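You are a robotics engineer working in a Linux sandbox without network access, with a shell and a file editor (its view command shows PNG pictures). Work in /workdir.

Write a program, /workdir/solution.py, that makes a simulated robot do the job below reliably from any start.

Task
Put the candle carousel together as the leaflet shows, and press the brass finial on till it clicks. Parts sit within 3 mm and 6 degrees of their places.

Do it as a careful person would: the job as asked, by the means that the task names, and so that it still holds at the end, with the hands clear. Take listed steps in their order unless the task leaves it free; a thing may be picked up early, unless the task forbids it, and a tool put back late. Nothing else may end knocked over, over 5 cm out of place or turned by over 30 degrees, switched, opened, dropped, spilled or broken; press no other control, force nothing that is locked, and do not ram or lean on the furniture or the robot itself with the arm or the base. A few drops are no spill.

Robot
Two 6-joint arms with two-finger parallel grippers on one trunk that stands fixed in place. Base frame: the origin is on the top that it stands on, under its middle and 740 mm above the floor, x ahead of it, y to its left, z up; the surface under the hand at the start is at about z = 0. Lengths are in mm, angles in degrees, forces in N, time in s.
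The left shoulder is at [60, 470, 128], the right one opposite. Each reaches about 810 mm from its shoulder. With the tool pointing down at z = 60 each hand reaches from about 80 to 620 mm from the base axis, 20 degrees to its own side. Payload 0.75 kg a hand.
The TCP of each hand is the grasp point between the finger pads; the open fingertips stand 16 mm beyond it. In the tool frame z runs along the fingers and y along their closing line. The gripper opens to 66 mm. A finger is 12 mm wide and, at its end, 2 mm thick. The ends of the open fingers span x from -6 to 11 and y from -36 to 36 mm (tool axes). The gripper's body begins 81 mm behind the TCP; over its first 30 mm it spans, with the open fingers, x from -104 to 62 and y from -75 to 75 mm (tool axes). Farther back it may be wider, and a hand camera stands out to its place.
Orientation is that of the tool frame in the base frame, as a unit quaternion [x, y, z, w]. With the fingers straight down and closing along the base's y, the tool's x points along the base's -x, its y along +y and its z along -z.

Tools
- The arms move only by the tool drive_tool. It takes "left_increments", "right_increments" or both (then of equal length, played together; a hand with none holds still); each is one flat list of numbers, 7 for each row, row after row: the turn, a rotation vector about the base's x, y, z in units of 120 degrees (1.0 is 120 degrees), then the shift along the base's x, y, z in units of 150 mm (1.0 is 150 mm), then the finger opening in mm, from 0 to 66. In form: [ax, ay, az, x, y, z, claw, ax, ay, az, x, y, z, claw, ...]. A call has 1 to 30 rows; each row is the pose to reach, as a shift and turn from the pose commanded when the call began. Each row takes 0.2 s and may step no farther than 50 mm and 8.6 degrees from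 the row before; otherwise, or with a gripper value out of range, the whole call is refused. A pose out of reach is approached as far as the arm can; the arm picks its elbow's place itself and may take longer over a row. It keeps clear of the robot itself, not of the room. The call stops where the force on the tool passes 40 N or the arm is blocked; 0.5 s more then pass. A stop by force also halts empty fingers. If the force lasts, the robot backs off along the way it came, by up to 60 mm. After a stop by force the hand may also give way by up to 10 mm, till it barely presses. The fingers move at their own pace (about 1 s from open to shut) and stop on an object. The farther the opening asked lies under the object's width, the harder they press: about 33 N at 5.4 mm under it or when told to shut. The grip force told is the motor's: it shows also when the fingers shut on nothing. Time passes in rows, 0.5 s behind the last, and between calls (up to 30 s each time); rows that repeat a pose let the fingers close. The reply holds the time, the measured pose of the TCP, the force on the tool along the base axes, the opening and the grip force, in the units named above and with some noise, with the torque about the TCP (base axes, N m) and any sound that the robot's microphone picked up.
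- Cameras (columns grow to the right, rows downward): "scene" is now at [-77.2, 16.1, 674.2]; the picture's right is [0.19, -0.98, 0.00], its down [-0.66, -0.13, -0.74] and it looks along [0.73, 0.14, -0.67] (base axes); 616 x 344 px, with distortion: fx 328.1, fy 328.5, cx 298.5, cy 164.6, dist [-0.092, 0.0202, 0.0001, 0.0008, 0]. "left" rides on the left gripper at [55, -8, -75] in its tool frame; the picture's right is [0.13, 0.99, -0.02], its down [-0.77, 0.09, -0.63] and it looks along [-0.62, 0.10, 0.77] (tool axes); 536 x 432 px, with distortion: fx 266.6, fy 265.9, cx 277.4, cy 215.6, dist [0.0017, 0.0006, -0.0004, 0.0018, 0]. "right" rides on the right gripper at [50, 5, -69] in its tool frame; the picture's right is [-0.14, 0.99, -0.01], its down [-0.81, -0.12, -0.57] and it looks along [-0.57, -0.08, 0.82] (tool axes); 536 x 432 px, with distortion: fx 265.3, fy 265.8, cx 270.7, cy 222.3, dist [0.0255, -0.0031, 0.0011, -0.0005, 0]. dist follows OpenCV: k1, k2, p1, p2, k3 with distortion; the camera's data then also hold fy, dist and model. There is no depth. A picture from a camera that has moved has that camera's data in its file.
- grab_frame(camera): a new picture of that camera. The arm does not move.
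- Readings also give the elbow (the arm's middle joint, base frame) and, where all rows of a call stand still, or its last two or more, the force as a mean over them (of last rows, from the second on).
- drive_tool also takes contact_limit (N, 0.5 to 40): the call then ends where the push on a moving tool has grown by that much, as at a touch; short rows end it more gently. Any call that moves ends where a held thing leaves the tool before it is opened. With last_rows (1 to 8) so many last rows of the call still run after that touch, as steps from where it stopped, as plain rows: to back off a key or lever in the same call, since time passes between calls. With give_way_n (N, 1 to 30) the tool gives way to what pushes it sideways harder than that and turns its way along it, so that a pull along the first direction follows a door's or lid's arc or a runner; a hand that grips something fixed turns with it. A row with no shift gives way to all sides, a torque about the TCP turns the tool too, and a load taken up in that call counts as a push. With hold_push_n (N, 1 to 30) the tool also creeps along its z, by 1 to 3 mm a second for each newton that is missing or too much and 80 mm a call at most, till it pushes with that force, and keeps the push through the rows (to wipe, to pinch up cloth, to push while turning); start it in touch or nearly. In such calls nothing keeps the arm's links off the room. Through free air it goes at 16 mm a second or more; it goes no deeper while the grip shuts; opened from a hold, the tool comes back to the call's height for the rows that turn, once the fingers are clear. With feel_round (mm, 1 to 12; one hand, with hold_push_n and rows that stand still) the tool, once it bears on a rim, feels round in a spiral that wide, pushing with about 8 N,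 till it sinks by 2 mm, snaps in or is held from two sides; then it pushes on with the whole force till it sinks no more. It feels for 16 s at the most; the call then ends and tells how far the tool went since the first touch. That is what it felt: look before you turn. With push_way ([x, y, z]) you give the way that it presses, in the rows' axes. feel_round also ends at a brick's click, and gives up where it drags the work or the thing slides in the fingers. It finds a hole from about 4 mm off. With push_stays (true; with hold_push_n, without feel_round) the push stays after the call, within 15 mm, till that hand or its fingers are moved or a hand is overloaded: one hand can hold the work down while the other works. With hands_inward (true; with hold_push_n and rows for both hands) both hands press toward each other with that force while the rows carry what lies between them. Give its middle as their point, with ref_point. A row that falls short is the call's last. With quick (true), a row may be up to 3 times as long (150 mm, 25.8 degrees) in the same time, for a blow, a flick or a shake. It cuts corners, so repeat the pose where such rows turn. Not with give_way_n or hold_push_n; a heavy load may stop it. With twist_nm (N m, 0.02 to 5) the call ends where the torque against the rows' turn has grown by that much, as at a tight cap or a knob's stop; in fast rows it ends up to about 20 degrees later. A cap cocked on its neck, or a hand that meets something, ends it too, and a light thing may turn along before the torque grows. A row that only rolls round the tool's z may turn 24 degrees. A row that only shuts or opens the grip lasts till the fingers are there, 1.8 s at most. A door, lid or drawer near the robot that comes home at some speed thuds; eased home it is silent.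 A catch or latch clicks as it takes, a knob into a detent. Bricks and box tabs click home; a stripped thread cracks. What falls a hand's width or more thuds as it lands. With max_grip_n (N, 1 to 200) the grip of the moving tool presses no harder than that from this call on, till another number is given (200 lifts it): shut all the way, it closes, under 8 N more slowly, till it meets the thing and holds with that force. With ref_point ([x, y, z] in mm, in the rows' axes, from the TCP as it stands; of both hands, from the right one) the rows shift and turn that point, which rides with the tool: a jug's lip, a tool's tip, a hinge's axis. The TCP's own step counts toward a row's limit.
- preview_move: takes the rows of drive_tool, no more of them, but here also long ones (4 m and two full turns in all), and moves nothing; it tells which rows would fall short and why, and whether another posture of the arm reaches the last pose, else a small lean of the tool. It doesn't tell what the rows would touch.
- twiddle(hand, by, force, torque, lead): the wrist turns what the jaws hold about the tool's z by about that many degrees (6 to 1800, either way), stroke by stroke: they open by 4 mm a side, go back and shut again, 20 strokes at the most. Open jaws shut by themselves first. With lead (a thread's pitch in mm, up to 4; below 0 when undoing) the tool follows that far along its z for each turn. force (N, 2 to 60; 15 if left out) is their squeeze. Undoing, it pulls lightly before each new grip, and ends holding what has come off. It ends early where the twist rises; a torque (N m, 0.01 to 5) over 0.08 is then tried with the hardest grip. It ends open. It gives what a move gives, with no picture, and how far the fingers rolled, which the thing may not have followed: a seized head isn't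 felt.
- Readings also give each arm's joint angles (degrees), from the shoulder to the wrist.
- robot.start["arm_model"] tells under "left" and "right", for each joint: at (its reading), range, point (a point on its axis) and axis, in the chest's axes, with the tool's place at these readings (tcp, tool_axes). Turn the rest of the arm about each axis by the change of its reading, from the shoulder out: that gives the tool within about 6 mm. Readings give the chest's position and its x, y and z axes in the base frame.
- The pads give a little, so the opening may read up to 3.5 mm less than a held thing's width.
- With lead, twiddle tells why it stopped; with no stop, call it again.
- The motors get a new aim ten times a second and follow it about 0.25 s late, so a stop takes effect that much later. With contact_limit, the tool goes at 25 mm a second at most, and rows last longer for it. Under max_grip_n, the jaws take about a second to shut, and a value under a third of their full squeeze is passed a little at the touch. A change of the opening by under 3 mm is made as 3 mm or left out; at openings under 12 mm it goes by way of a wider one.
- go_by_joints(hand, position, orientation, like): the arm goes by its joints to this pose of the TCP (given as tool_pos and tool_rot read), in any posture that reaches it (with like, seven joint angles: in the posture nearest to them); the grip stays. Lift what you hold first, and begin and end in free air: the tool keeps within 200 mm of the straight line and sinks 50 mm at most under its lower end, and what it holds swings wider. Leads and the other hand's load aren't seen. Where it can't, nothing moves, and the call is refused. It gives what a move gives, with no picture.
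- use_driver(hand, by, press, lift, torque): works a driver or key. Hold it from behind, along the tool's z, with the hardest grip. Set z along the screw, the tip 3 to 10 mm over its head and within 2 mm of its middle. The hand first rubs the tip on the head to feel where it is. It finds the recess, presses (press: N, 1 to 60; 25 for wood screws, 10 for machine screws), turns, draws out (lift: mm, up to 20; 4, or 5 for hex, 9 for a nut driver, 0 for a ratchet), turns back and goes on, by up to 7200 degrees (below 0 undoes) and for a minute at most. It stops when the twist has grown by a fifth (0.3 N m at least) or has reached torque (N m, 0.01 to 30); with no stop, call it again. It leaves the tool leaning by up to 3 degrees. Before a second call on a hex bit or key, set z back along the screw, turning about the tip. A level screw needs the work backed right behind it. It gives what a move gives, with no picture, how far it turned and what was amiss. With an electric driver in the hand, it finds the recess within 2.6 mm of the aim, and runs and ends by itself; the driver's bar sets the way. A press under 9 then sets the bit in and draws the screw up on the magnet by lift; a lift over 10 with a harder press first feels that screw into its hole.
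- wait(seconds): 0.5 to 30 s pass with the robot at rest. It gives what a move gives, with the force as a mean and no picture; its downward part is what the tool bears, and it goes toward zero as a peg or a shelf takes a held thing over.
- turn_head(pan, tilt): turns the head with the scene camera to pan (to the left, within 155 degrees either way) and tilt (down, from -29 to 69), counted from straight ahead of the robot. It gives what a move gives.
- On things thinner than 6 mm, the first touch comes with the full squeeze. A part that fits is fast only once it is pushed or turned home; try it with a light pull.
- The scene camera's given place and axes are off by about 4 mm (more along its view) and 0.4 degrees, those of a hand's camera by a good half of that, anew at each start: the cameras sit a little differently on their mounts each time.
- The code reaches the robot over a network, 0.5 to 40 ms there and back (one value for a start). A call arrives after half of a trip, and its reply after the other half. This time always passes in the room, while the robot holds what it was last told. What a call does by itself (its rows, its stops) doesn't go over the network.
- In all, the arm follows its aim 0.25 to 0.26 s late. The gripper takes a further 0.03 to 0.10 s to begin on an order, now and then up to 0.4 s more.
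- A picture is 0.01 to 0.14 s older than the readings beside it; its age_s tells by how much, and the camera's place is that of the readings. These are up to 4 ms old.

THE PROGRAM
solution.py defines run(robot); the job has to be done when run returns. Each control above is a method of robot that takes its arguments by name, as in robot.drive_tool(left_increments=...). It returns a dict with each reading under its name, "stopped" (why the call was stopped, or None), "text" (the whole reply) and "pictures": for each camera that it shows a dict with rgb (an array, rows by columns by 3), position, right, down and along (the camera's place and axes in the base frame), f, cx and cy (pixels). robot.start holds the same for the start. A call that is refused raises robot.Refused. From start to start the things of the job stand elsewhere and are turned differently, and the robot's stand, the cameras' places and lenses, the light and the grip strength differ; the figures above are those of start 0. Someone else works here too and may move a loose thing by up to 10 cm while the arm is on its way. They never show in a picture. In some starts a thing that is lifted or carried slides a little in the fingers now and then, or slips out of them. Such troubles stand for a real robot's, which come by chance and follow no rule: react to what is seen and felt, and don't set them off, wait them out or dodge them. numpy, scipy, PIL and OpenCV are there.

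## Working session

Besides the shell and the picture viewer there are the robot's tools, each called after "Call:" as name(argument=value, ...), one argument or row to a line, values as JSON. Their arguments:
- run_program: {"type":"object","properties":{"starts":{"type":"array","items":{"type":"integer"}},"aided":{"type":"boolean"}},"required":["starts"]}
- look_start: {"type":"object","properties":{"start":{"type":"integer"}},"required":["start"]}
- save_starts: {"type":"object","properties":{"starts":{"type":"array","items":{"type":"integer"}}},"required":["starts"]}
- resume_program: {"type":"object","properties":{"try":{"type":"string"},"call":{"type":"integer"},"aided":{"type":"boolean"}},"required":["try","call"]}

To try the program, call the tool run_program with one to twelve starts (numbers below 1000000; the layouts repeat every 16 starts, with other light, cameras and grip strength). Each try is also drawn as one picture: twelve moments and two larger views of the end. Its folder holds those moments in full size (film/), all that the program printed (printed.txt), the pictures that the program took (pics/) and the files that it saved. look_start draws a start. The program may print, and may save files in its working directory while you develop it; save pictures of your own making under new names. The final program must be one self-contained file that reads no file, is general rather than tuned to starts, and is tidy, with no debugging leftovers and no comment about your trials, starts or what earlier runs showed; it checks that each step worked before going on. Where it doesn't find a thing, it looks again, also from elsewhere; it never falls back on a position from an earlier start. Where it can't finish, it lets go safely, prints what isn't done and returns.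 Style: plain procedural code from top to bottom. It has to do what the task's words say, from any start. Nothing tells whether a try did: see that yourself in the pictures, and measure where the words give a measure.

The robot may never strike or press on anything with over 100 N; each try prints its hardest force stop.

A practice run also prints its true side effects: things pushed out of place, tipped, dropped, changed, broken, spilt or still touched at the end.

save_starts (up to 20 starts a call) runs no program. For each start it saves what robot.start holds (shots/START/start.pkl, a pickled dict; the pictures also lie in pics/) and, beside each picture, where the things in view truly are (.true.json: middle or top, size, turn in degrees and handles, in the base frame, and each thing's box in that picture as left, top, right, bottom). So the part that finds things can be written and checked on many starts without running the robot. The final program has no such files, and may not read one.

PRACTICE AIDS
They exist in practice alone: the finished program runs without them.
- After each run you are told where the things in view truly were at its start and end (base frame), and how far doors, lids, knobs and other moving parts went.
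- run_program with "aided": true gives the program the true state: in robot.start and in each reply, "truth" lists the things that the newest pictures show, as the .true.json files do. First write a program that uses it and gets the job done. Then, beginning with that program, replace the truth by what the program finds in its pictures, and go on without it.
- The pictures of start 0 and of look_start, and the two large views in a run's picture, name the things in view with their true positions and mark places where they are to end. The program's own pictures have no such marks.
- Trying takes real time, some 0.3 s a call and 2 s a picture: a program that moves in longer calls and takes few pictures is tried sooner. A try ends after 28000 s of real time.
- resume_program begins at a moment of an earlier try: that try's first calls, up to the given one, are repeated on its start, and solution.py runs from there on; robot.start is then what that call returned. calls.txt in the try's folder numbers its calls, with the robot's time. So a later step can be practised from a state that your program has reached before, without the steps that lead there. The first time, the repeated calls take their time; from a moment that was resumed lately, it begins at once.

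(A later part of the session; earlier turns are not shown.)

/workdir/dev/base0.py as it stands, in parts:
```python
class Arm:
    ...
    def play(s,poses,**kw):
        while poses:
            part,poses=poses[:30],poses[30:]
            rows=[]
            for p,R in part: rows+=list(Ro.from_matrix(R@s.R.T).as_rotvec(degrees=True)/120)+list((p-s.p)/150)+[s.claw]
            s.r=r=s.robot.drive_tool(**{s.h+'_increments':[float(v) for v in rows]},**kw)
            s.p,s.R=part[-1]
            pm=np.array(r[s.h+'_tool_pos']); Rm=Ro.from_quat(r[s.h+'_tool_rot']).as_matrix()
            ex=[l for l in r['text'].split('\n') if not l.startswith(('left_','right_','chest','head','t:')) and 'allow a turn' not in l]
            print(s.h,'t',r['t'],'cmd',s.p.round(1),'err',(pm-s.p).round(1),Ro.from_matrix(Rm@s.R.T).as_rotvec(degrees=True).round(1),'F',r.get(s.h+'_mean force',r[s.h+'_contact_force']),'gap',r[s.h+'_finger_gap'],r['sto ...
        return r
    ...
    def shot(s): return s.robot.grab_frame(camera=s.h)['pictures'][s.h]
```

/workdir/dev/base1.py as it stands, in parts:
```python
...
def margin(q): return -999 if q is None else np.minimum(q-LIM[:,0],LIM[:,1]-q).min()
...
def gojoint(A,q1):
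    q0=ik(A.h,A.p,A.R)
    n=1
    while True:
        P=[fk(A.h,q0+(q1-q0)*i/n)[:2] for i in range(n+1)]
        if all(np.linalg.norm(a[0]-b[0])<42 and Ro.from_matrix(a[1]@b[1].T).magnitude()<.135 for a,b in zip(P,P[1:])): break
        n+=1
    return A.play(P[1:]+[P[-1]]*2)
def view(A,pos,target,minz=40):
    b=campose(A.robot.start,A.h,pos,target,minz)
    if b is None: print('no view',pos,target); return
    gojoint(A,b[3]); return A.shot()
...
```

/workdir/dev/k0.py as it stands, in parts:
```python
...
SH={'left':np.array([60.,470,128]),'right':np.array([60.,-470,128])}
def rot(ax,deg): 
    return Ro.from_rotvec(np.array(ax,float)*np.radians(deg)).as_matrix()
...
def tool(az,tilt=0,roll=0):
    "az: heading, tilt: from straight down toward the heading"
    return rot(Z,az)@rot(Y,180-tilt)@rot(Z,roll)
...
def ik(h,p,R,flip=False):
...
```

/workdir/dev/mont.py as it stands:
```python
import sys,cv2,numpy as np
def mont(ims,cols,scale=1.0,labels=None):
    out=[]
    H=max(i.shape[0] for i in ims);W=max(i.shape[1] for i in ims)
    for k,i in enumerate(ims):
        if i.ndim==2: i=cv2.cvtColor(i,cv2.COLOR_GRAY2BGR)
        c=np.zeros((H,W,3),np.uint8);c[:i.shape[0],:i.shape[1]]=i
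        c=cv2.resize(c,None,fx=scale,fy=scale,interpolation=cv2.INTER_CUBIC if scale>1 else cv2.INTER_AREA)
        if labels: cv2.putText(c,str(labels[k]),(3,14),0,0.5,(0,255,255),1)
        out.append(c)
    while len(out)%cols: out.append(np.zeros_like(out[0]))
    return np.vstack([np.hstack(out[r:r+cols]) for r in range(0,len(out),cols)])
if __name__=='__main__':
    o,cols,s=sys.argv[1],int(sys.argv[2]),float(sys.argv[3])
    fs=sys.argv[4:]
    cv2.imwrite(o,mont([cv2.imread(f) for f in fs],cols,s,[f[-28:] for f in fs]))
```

Call:
run_program(
  starts=[0],
  aided=true,
)

```text
start 0: the program ran to its end; ended at 119 s after 79 calls; force stops 0; side effects: none; picture: runs/005_start0/film.png
truly, at the start (base frame, mm): carousel base middle [446.0, 33.0, 20.0], turned 76.0 degrees; turned pillar middle [379.0, -348.0, 68.0], turned 94.0 degrees; little candle middle [439.0, -344.0, 40.0], turned 94.0 degrees; turned pillar middle [375.0, -293.0, 68.0], turned 94.0 degrees; little candle middle [435.0, -288.0, 40.0], turned 94.0 degrees; turned pillar middle [371.0, -237.0, 68.0], turned 94.0 degrees; little candle middle [431.0, -233.0, 40.0], turned 94.0 degrees; turned pillar middle [367.0, -182.0, 68.0], turned 94.0 degrees; little candle middle [427.0, -177.0, 40.0], turned -101.0 degrees; spindle turntable middle [553.0, -315.0, 77.0], turned 94.0 degrees; top cross middle [544.0, -195.0, 20.0], turned 94.0 degrees; little fir tree middle [462.0, 463.0, 32.0], turned 28.0 degrees; toadstool middle [418.0, 491.0, 24.0], turned 0.0 degrees; vane hub middle [637.0, 465.0, 7.0], turned -41.0 degrees; carousel vane middle [444.0, 209.0, 26.0], turned 177.0 degrees; carousel vane middle [447.0, 266.0, 26.0], turned 177.0 degrees
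truly, at the end (base frame, mm): carousel base middle [446.0, 33.0, 20.0], turned 76.0 degrees; turned pillar middle [379.0, -348.0, 68.0], turned 94.0 degrees; little candle middle [439.0, -344.0, 40.0], turned 94.0 degrees; turned pillar middle [375.0, -293.0, 68.0], turned 94.0 degrees; little candle middle [435.0, -288.0, 40.0], turned 94.0 degrees; turned pillar middle [371.0, -237.0, 68.0], turned 94.0 degrees; little candle middle [431.0, -233.0, 40.0], turned 94.0 degrees; turned pillar middle [367.0, -182.0, 68.0], turned 94.0 degrees; little candle middle [427.0, -177.0, 40.0], turned -101.0 degrees; spindle turntable middle [553.0, -315.0, 77.0], turned 94.0 degrees; top cross middle [544.0, -195.0, 20.0], turned 94.0 degrees; little fir tree middle [462.0, 463.0, 32.0], turned 28.0 degrees; toadstool middle [418.0, 491.0, 24.0], turned 0.0 degrees; vane hub middle [637.0, 465.0, 7.0], turned -41.0 degrees; carousel vane middle [444.0, 209.0, 26.0], turned 177.0 degrees; carousel vane middle [447.0, 267.0, 26.0], turned 177.0 degrees
.3  1.  -0.7] F [4.82, -2.83, 2.47] gap 66.0 None []
right t 68.3 cmd [ 301.4 -260.   142.7] err [-0.1 -1.5 10.4] [ 1.2 -0.2  0.3] F [0.84, -0.28, 2.39] gap 66.0 None []
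right t 69.8 cmd [ 285.9 -266.   121.7] err [-1.7 -1.5  3.6] [0.  0.7 0.6] F [2.94, 3.24, 0.49] gap 66.0 None []
right t 71.8 cmd [ 330. -330.  260.] err [-2.3 -1.8  5.1] [1.2 0.3 0.2] F [-3.42, -1.19, -3.6] gap 66.0 None []
right t 73.7 cmd [ 400.8 -204.9  158.1] err [-1.3 -2.6  6.5] [ 0.8  0.9 -0.7] F [-6.05, -4.82, -2.76] gap 66.0 None []
right t 75.6 cmd [ 330. -330.  260.] err [2.3 0.4 2.6] [0.5 1.2 0.3] F [3.98, 2.37, 3.19] gap 66.0 None []
right t 78.1 cmd [ 511.4 -211.2   73.5] err [-3.1 -4.3  3.7] [ 0.8  1.2 -0.5] F [-6.62, -4.02, -0.98] gap 66.0 None []
right t 80.3 cmd [ 529.4 -228.4   73.5] err [-4.1 -0.6  3.1] [ 0.5  1.7 -0.1] F [-8.84, -4.28, -1.04] gap 66.0 None []
right t 82.8 cmd [ 330. -330.  260.] err [1.5 0.7 1.6] [0.7 0.9 0.2] F [4.39, 2.02, 2.4] gap 66.0 None []
right t 84.7 cmd [ 489.6 -335.7  150.7] err [-4.4 -0.8  5.1] [1.2 0.7 0.1] F [-6.18, -1.77, -2.04] gap 66.0 None []
right t 87.5 cmd [ 530.3 -370.4  129.9] err [-0.7  0.2  8. ] [0.5 1.7 0.4] F [1.22, 0.65, 2.78] gap 66.0 None []
right t 90.4 cmd [ 330. -330.  260.] err [ 2.5 -0.5  4.1] [1.  0.8 0.1] F [4.56, 1.63, 2.4] gap 66.0 None []
right t 92.5 cmd [ 518.3 -325.2  166.3] err [-5.2 -1.9  4.3] [0.8 1.1 0.3] F [-5.93, -1.4, -1.92] gap 66.0 None []
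right t 94.7 cmd [ 330. -330.  260.] err [3.3 0.7 4.6] [0.8 0.7 0.1] F [4.73, 1.97, 2.29] gap 66.0 None []
right t 97.6 cmd [392.5 -27.2 101.7] err [-3.3 -5.6  2. ] [ 0.3  1.4 -0.1] F [-5.15, -6.63, -1.47] gap 66.0 None []
no view [382.36727313 -42.83453086 118.99494937] [446, 33, 20]
right t 100.5 cmd [ 330. -330.  260.] err [3.3 2.  3.4] [0.7 1.  0.2] F [4.38, 2.44, 2.71] gap 66.0 None []
right t 104.4 cmd [ 312.2 -167.7  145.3] err [-0.7 -2.8  4.8] [-1.1  1.6 -0.3] F [-5.09, -5.5, -2.02] gap 66.0 None []
right t 105.8 cmd [ 304.5 -151.4  156.8] err [-1.8 -2.6  2.1] [-1.5  2.2 -0.8] F [-3.15, -4.28, -2.2] gap 66.0 None []
right t 109.9 cmd [ 330. -330.  260.] err [1.2 1.6 3.7] [0.5 1.1 0.7] F [4.23, 2.67, 3.21] gap 66.0 None []
right t 113.9 cmd [288.7 -34.9 108.4] err [-1.9 -5.2  3. ] [-1.2  1.9 -0.3] F [-5.56, -7.22, -1.84] gap 66.0 None []
right t 115.2 cmd [275.5 -16.8 102.7] err [-1.5 -4.3  4.4] [-1.2  1.9 -0.4] F [-5.33, -8.66, -1.76] gap 66.0 None []
right t 119.3 cmd [ 330. -330.  260.] err [1.2 1.2 2.7] [0.8 1.2 0.4] F [4.26, 2.27, 3.38] gap 66.0 None []
```

```bash
cd /workdir; ls runs/*/log.pkl; ls
```

```text
runs/005_start0/log.pkl
dev
pics
runs
shots
solution.py
start0
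tmp
```

```bash
cd /workdir; python3 - <<'E'
import cv2,glob,sys,pickle
sys.path.insert(0,'dev')
from mont import mont
log=pickle.load(open('runs/005_start0/log.pkl','rb'))
print([(i,l[0]) for i,l in enumerate(log)])
def m(idx,o): cv2.imwrite(o,mont([log[i][2]['rgb'][::-1,::-1,::-1] for i in idx],4,.9,[f'{i} {log[i][0]}' for i in idx]))
m(range(1,17),'tmp/a.png'); m(range(17,len(log)),'tmp/b.png')
E
```

```text
[(0, 'scene'), (1, 'toad'), (2, 'toad'), (3, 'tree'), (4, 'tree'), (5, 'finial'), (6, 'vane'), (7, 'vane'), (8, 'vane'), (9, 'vane'), (10, 'loose'), (11, 'base'), (12, 'base'), (13, 'leaf'), (14, 'leaf'), (15, 'leaf'), (16, 'leaf'), (17, 'pillar'), (18, 'pillar'), (19, 'candle'), (20, 'cross'), (21, 'cross'), (22, 'spindle'), (23, 'spindle'), (24, 'spindle'), (25, 'base'), (26, 'leaf'), (27, 'leaf'), (28, 'leaf'), (29, 'leaf')]
```

View /workdir/tmp/a.png

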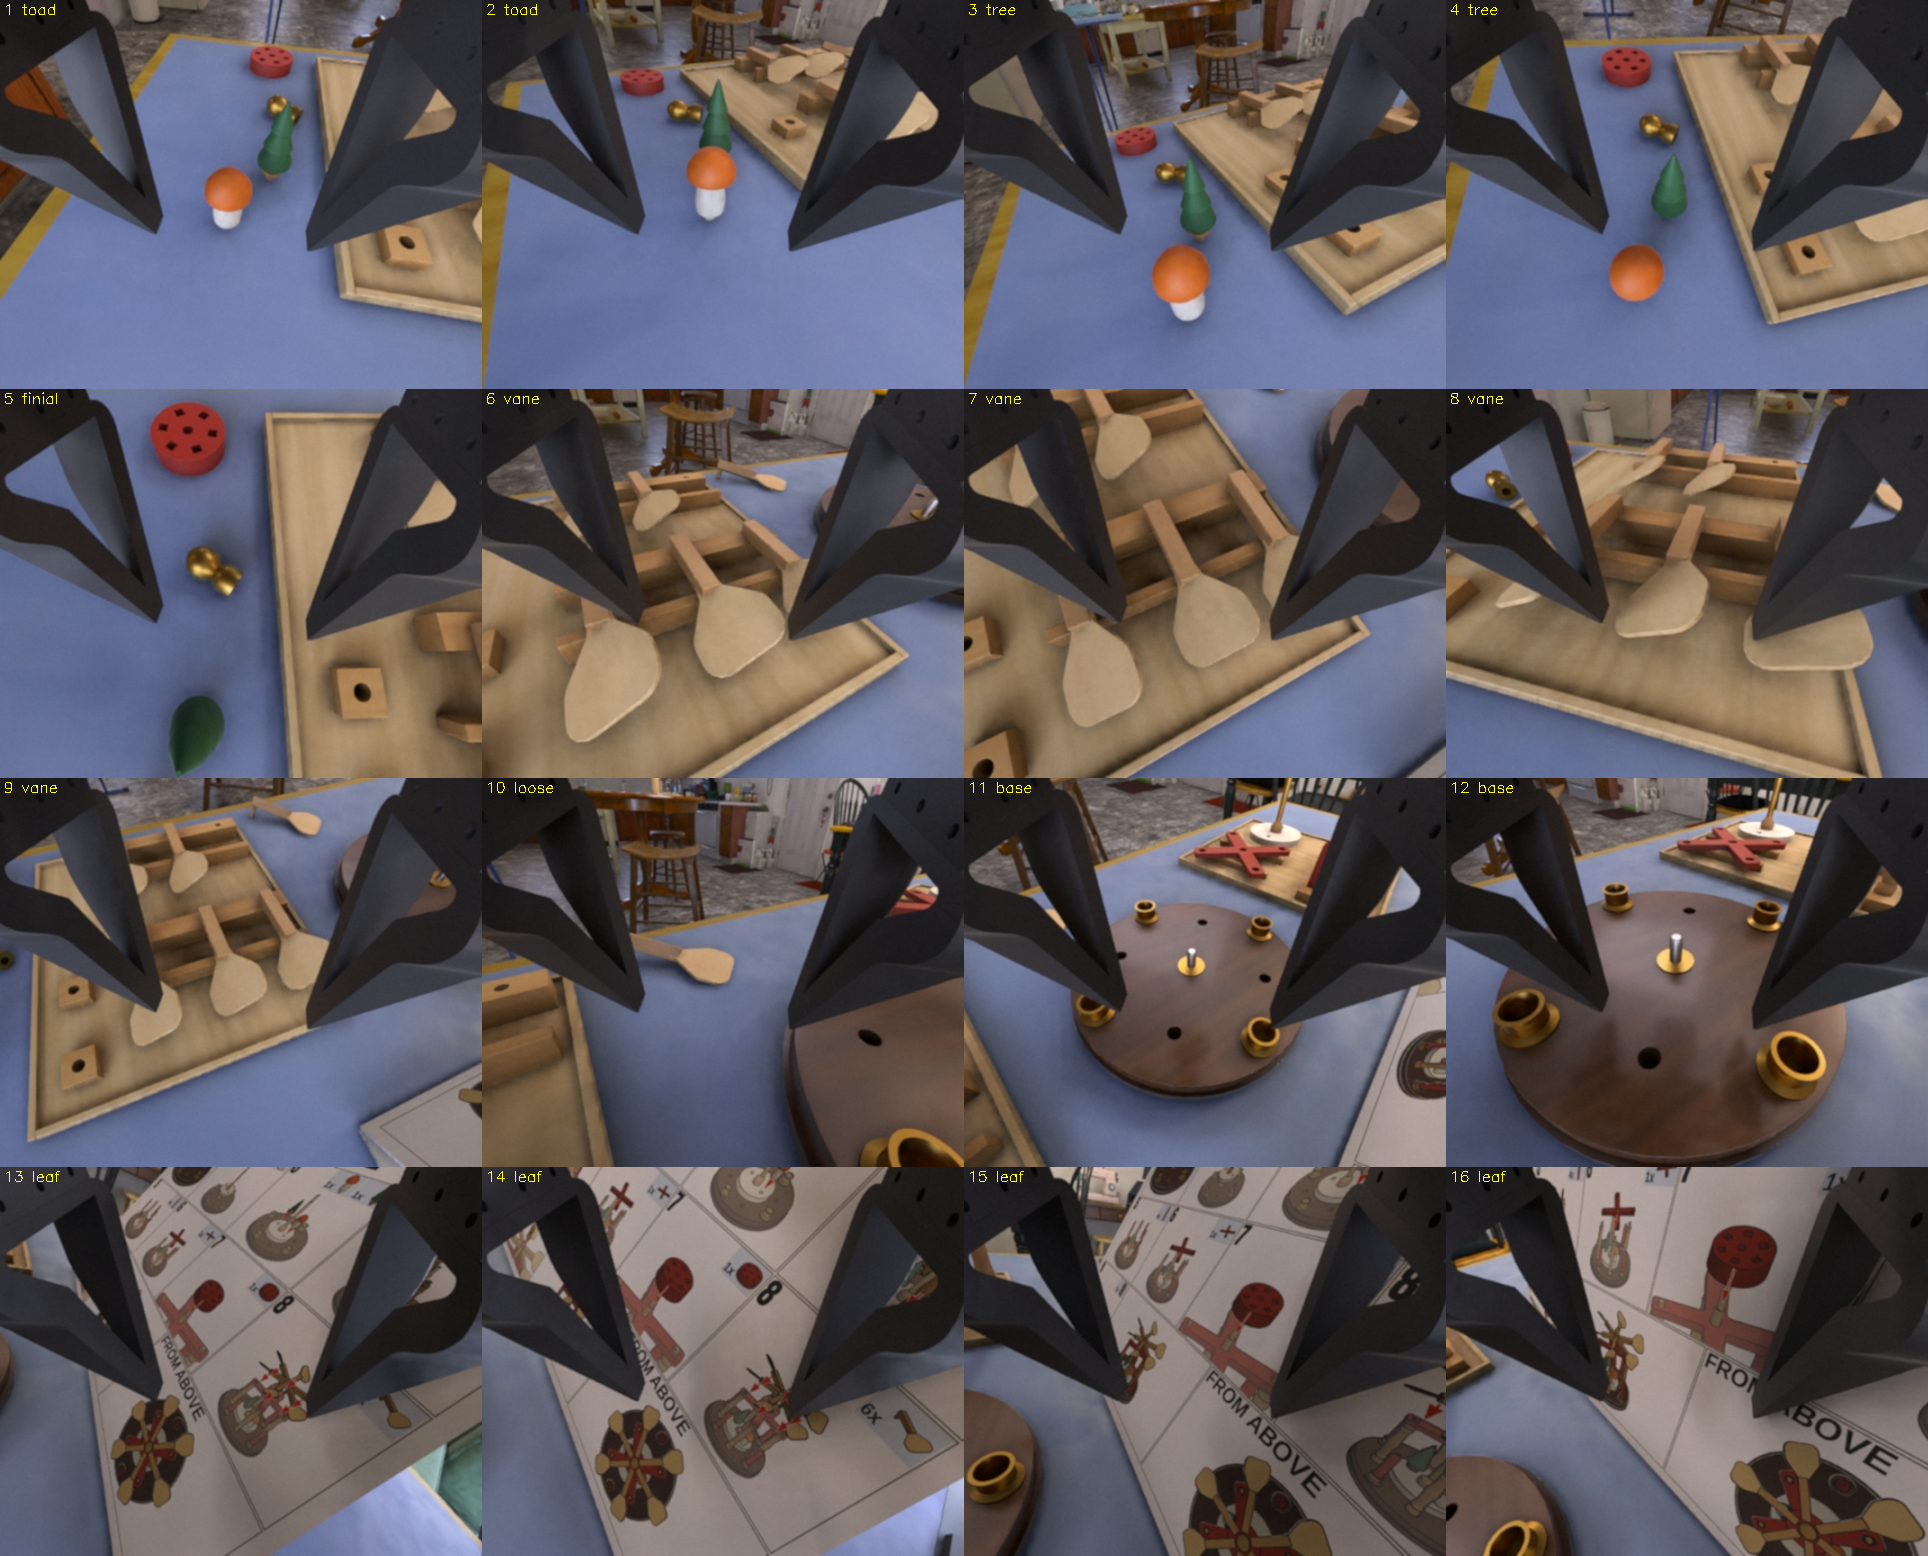

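View /workdir/tmp/b.png

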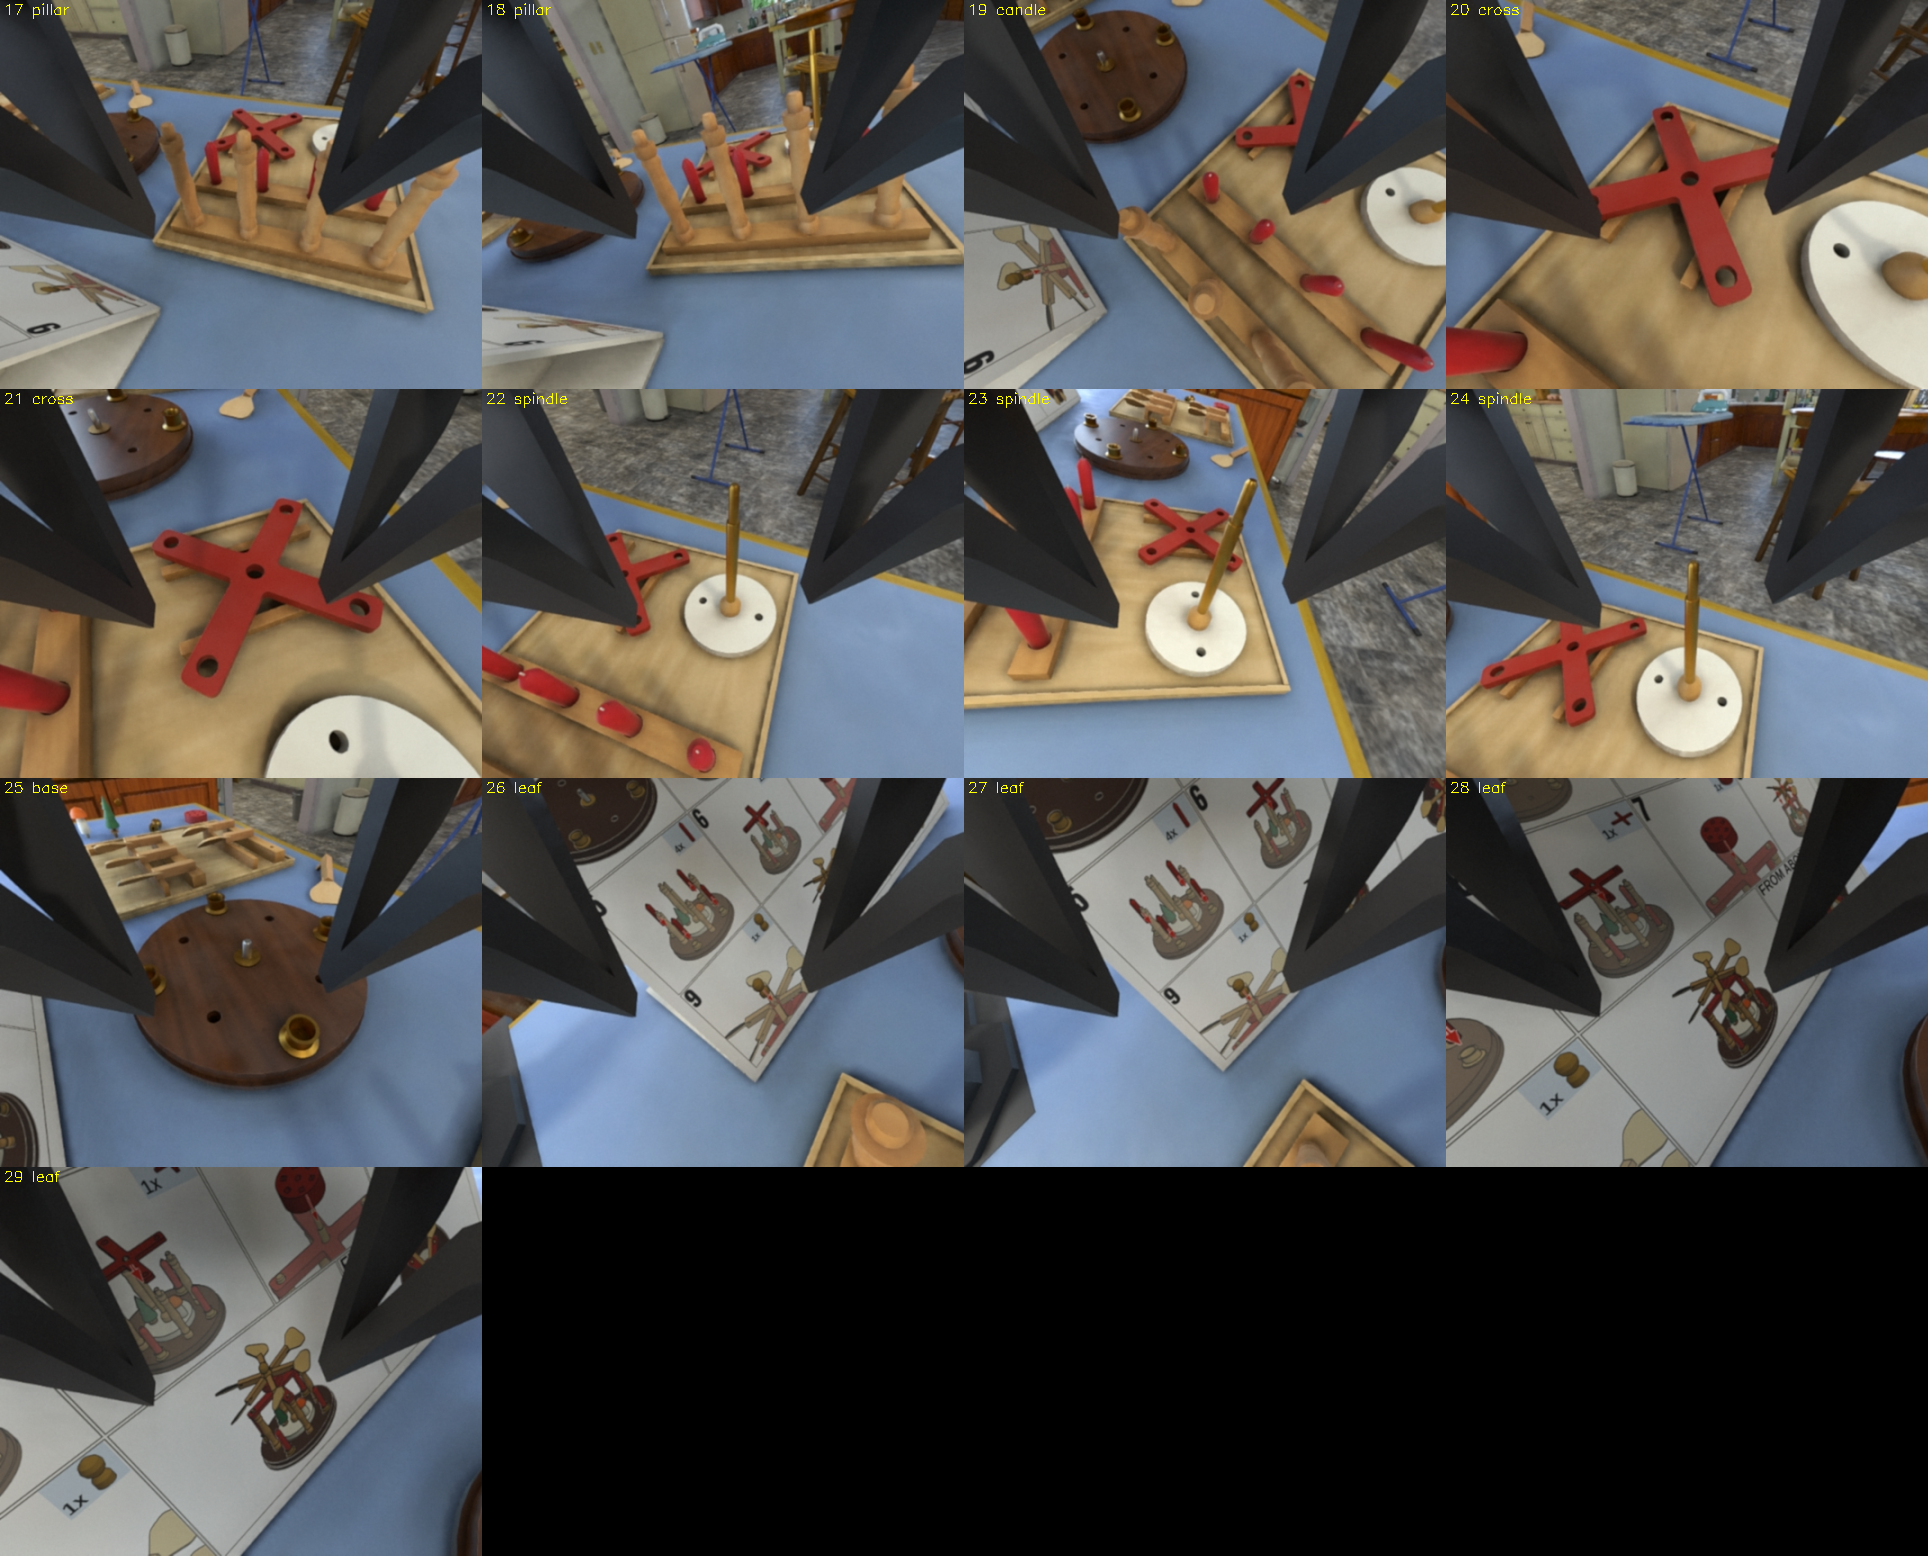

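Call:
save_starts(
  starts=[16,17,18,19,20,21,22,23,24,25,26,27,28,29,30,31,32,48,1002,900007],
)

```text
shots/16: start.pkl, pics/000_scene.true.json, pics/000_right.true.json, pics/000_left.true.json
shots/17: start.pkl, pics/000_scene.true.json, pics/000_right.true.json, pics/000_left.true.json
shots/18: start.pkl, pics/000_scene.true.json, pics/000_right.true.json, pics/000_left.true.json
shots/19: start.pkl, pics/000_scene.true.json, pics/000_right.true.json, pics/000_left.true.json
shots/20: start.pkl, pics/000_scene.true.json, pics/000_right.true.json, pics/000_left.true.json
shots/21: start.pkl, pics/000_scene.true.json, pics/000_right.true.json, pics/000_left.true.json
shots/22: start.pkl, pics/000_scene.true.json, pics/000_right.true.json, pics/000_left.true.json
shots/23: start.pkl, pics/000_scene.true.json, pics/000_right.true.json, pics/000_left.true.json
shots/24: start.pkl, pics/000_scene.true.json, pics/000_right.true.json, pics/000_left.true.json
shots/25: start.pkl, pics/000_scene.true.json, pics/000_right.true.json, pics/000_left.true.json
shots/26: start.pkl, pics/000_scene.true.json, pics/000_right.true.json, pics/000_left.true.json
shots/27: start.pkl, pics/000_scene.true.json, pics/000_right.true.json, pics/000_left.true.json
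shots/28: start.pkl, pics/000_scene.true.json, pics/000_right.true.json, pics/000_left.true.json
shots/29: start.pkl, pics/000_scene.true.json, pics/000_right.true.json, pics/000_left.true.json
shots/30: start.pkl, pics/000_scene.true.json, pics/000_right.true.json, pics/000_left.true.json
shots/31: start.pkl, pics/000_scene.true.json, pics/000_right.true.json, pics/000_left.true.json
shots/32: start.pkl, pics/000_scene.true.json, pics/000_right.true.json, pics/000_left.true.json
shots/48: start.pkl, pics/000_scene.true.json, pics/000_right.true.json, pics/000_left.true.json
shots/1002: start.pkl, pics/000_scene.true.json, pics/000_right.true.json, pics/000_left.true.json
shots/900007: start.pkl, pics/000_scene.true.json, pics/000_right.true.json, pics/000_left.true.json
```

```bash
cd /workdir; python3 - <<'E'
import pickle,json,numpy as np,os
for s in sorted(map(int,os.listdir('shots')),key=lambda s:(s%16,s)):
    t=json.load(open(f'/workdir/shots/{s}/pics/000_scene.true.json'))['things']
    b=t[0]
    g=lambda n:[(int(x['centre'][0]),int(x['centre'][1]),int(x['yaw']),x['tilt']) for x in t if n in x['name']]
    print(s,b['size'][0],b['foot_top_z'][0],*g('base'),'hub',*g('hub'),'tree',*g('tree'),'toad',*g('toad'),'fin',*g('finial'),[(x['name'],x['tilt']) for x in t if x['tilt']>2])
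E
```

```text
0 194.0 0.0 (446, 33, 76, 0) hub (637, 465, -41, 0) tree (462, 463, 28, 0) toad (418, 491, 0, 0) fin []
16 194.0 0.0 (446, 33, 76, 0) hub (638, 465, -41, 0) tree (462, 463, 28, 0) toad (418, 491, 0, 0) fin []
32 194.0 0.0 (446, 33, 76, 0) hub (637, 465, -41, 0) tree (462, 463, 28, 0) toad (418, 491, 0, 0) fin []
48 194.0 0.0 (446, 33, 76, 0) hub tree (462, 463, 28, 0) toad (418, 491, 0, 0) fin []
1 219.0 -8.0 (453, 30, 81, 0) hub (416, 503, 15, 0) tree (646, 407, -32, 0) toad (525, 482, -12, 0) fin []
17 219.0 -8.0 (453, 30, 81, 0) hub (416, 503, 15, 0) tree (646, 407, -32, 0) toad (525, 482, -12, 0) fin []
2 201.0 -10.0 (466, -62, 91, 0) hub (659, 416, -111, 0) tree (441, 321, 137, 0) toad (392, 372, 65, 0) fin []
18 201.0 -10.0 (466, -62, 91, 0) hub (659, 416, -111, 0) tree (441, 321, 137, 0) toad (392, 372, 65, 0) fin []
3 215.0 -8.0 (442, -65, 75, 0) hub (512, 401, -139, 0) tree (580, 291, -41, 0) toad (417, 312, -68, 0) fin [('carousel vane', 5)]
19 215.0 -8.0 (442, -65, 75, 0) hub (512, 401, -139, 0) tree (580, 291, -41, 0) toad (417, 312, -68, 0) fin [('carousel vane', 5)]
4 209.0 -1.0 (469, -103, 76, 0) hub (528, 365, -75, 0) tree (437, 377, -142, 0) toad (375, 377, -137, 0) fin []
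20 209.0 -1.0 (469, -103, 76, 0) hub (528, 365, -75, 0) tree (437, 377, -142, 0) toad (375, 377, -137, 0) fin []
5 212.0 -4.0 (416, -99, 84, 0) hub (574, 353, -64, 0) tree (471, 231, -5, 0) toad (447, 354, -176, 0) fin []
21 212.0 -4.0 (416, -99, 84, 0) hub (574, 353, -64, 0) tree (471, 231, -5, 0) toad (447, 354, -176, 0) fin []
6 209.0 -7.0 (466, -40, 91, 0) hub (532, 427, -162, 0) tree (614, 459, 147, 0) toad (440, 428, -71, 0) fin []
22 209.0 -7.0 (466, -40, 91, 0) hub (532, 427, -162, 0) tree (614, 459, 147, 0) toad (440, 428, -71, 0) fin []
7 204.0 -6.0 (475, 95, 85, 0) hub (421, 568, 46, 0) tree (320, 450, -95, 0) toad (440, 452, -45, 0) fin []
23 204.0 -6.0 (475, 95, 85, 0) hub (421, 568, 46, 0) tree (320, 450, -95, 0) toad (440, 452, -45, 0) fin []
900007 204.0 -6.0 (475, 95, 85, 0) hub (421, 568, 46, 0) tree (320, 450, -95, 0) toad (440, 452, -45, 0) fin []
8 195.0 -8.0 (463, -82, 76, 0) hub (620, 381, -40, 0) tree (488, 394, 163, 0) toad (409, 385, -129, 0) fin []
24 195.0 -8.0 (463, -82, 76, 0) hub (620, 381, -40, 0) tree (488, 394, 163, 0) toad (409, 385, -129, 0) fin []
9 205.0 -7.0 (391, 91, 93, 0) hub (277, 522, -21, 0) tree (506, 532, 176, 0) toad (550, 539, -165, 0) fin []
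25 205.0 -7.0 (391, 91, 93, 0) hub (277, 522, -21, 0) tree (506, 532, 176, 0) toad (550, 539, -165, 0) fin []
10 199.0 -4.0 (528, -101, 82, 0) hub (681, 397, 172, 0) tree (609, 373, -115, 0) toad (488, 380, -123, 0) fin [('carousel vane', 8)]
26 199.0 -4.0 (528, -101, 82, 0) hub (681, 397, 172, 0) tree (609, 373, -115, 0) toad (488, 380, -123, 0) fin [('carousel vane', 8)]
1002 199.0 -4.0 (528, -101, 82, 0) hub (681, 397, 172, 0) tree (609, 373, -115, 0) toad (488, 380, -123, 0) fin [('carousel vane', 8)]
11 206.0 -10.0 (448, 32, 85, 0) hub (479, 497, 94, 0) tree (440, 389, -162, 0) toad (613, 504, -111, 0) fin []
27 206.0 -10.0 (448, 32, 85, 0) hub (479, 497, 94, 0) tree (440, 389, -162, 0) toad fin []
12 204.0 -8.0 (437, 17, 99, 0) hub (501, 507, -8, 0) tree (412, 490, 42, 0) toad (337, 463, 147, 0) fin [('carousel vane', 31)]
28 204.0 -8.0 (437, 17, 99, 0) hub (501, 507, -8, 0) tree (412, 490, 42, 0) toad (337, 463, 147, 0) fin [('carousel vane', 31), ('carousel vane', 58)]
13 199.0 -5.0 (467, -42, 99, 0) hub (509, 448, 25, 0) tree (650, 412, 77, 0) toad fin [('carousel vane', 5)]
29 199.0 -5.0 (467, -42, 99, 0) hub (510, 448, 25, 0) tree (650, 412, 77, 0) toad (601, 455, -70, 0) fin [('carousel vane', 5)]
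14 205.0 -6.0 (429, 7, 95, 0) hub (319, 457, -171, 0) tree toad (392, 372, -75, 58) fin [('toadstool', 58)]
30 205.0 -6.0 (429, 7, 95, 0) hub (319, 457, -171, 0) tree (562, 472, 18, 0) toad (392, 372, -75, 58) fin [('toadstool', 58)]
15 194.0 -4.0 (462, -2, 106, 0) hub (511, 470, -85, 0) tree (440, 455, 107, 0) toad (383, 467, 73, 0) fin []
31 194.0 -4.0 (462, -2, 106, 0) hub (511, 470, -85, 0) tree (440, 455, 107, 0) toad (383, 467, 73, 0) fin []
```

```bash
cd /workdir; sed -i 's/^            print(s.h/            if VERB or ex or r["stopped"]: print(s.h/' dev/base0.py; sed -i '1i VERB=False' dev/base0.py
cat dev/k0.py dev/base0.py dev/base1.py - > solution.py <<'E'
import pickle
def run(robot):
    L=Arm(robot,'left');R=Arm(robot,'right')
    log=[]
    def rec(A,name,c):
        if c is not None: log.append((name,A.h,c,{k:v for k,v in A.r.items() if k!='pictures' and k!='text'}))
    def up(A): gojoint(A,ik(A.h,[330,470 if A.h=='left' else -470,280],tool(0,10)))
    def polar(A,az,r,z,tilt,name):
        while True:
            q=ik(A.h,SH[A.h]*[1,1,0]+rot(Z,az)@[r,0,z],tool(az,tilt))
            if margin(q)>10: break
            r-=5
        gojoint(A,q); rec(A,name,A.shot())
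    def azr(A,p): 
        d=p[:2]-SH[A.h][:2]; return np.degrees(np.arctan2(d[1],d[0])),np.hypot(*d)
    up(L);up(R)
    for pan in (0,18,-18):
        robot.turn_head(pan=pan,tilt=50)
        log.append(('scene','scene',robot.grab_frame(camera='scene')['pictures']['scene'],{k:v for k,v in R.r.items() if k!='pictures' and k!='text'}))
    B=np.array(robot.start['truth'][0]['centre'])
    for dx,dy,z,t in [(-20,450,170,10),(130,450,150,15),(140,260,150,15),(10,260,160,10),(160,120,150,20)]:
        a,r=azr(L,B+[dx,dy,0]); polar(L,a,r-90,z,t,'left')
    a,r=azr(L,B); polar(L,a,r-130,170,20,'base'); polar(L,a,r-50,100,30 if r<660 else 45,'base')
    gojoint(L,ik('left',[330,220,230],tool(-45,10)))
    for dy in (130,100,160,200):
        c=view(L,B+[-30,dy,210],B+[-230,dy-130,100],100)
        if c is not None: rec(L,'leaf',c); break
    up(L)
    for dx,dy,z,t in [(-60,-340,220,10),(110,-330,220,15),(-50,-230,220,10),(110,-220,200,20)]:
        a,r=azr(R,B+[dx,dy,0]); polar(R,a,r-90,z,t,'right')
    a,r=azr(R,B); polar(R,a,r-130,200,20,'base'); polar(R,a,r-50,150,30 if r<660 else 45,'base')
    gojoint(R,ik('right',[330,-220,230],tool(45,10)))
    for dy in (130,100,160,200):
        c=view(R,B+[-30,-dy,230],B+[-230,130-dy,100],165)
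        if c is not None: rec(R,'leaf',c); break
    pickle.dump(dict(start=robot.start,log=log),open('log.pkl','wb'))
E
```

```text
(no output)
```

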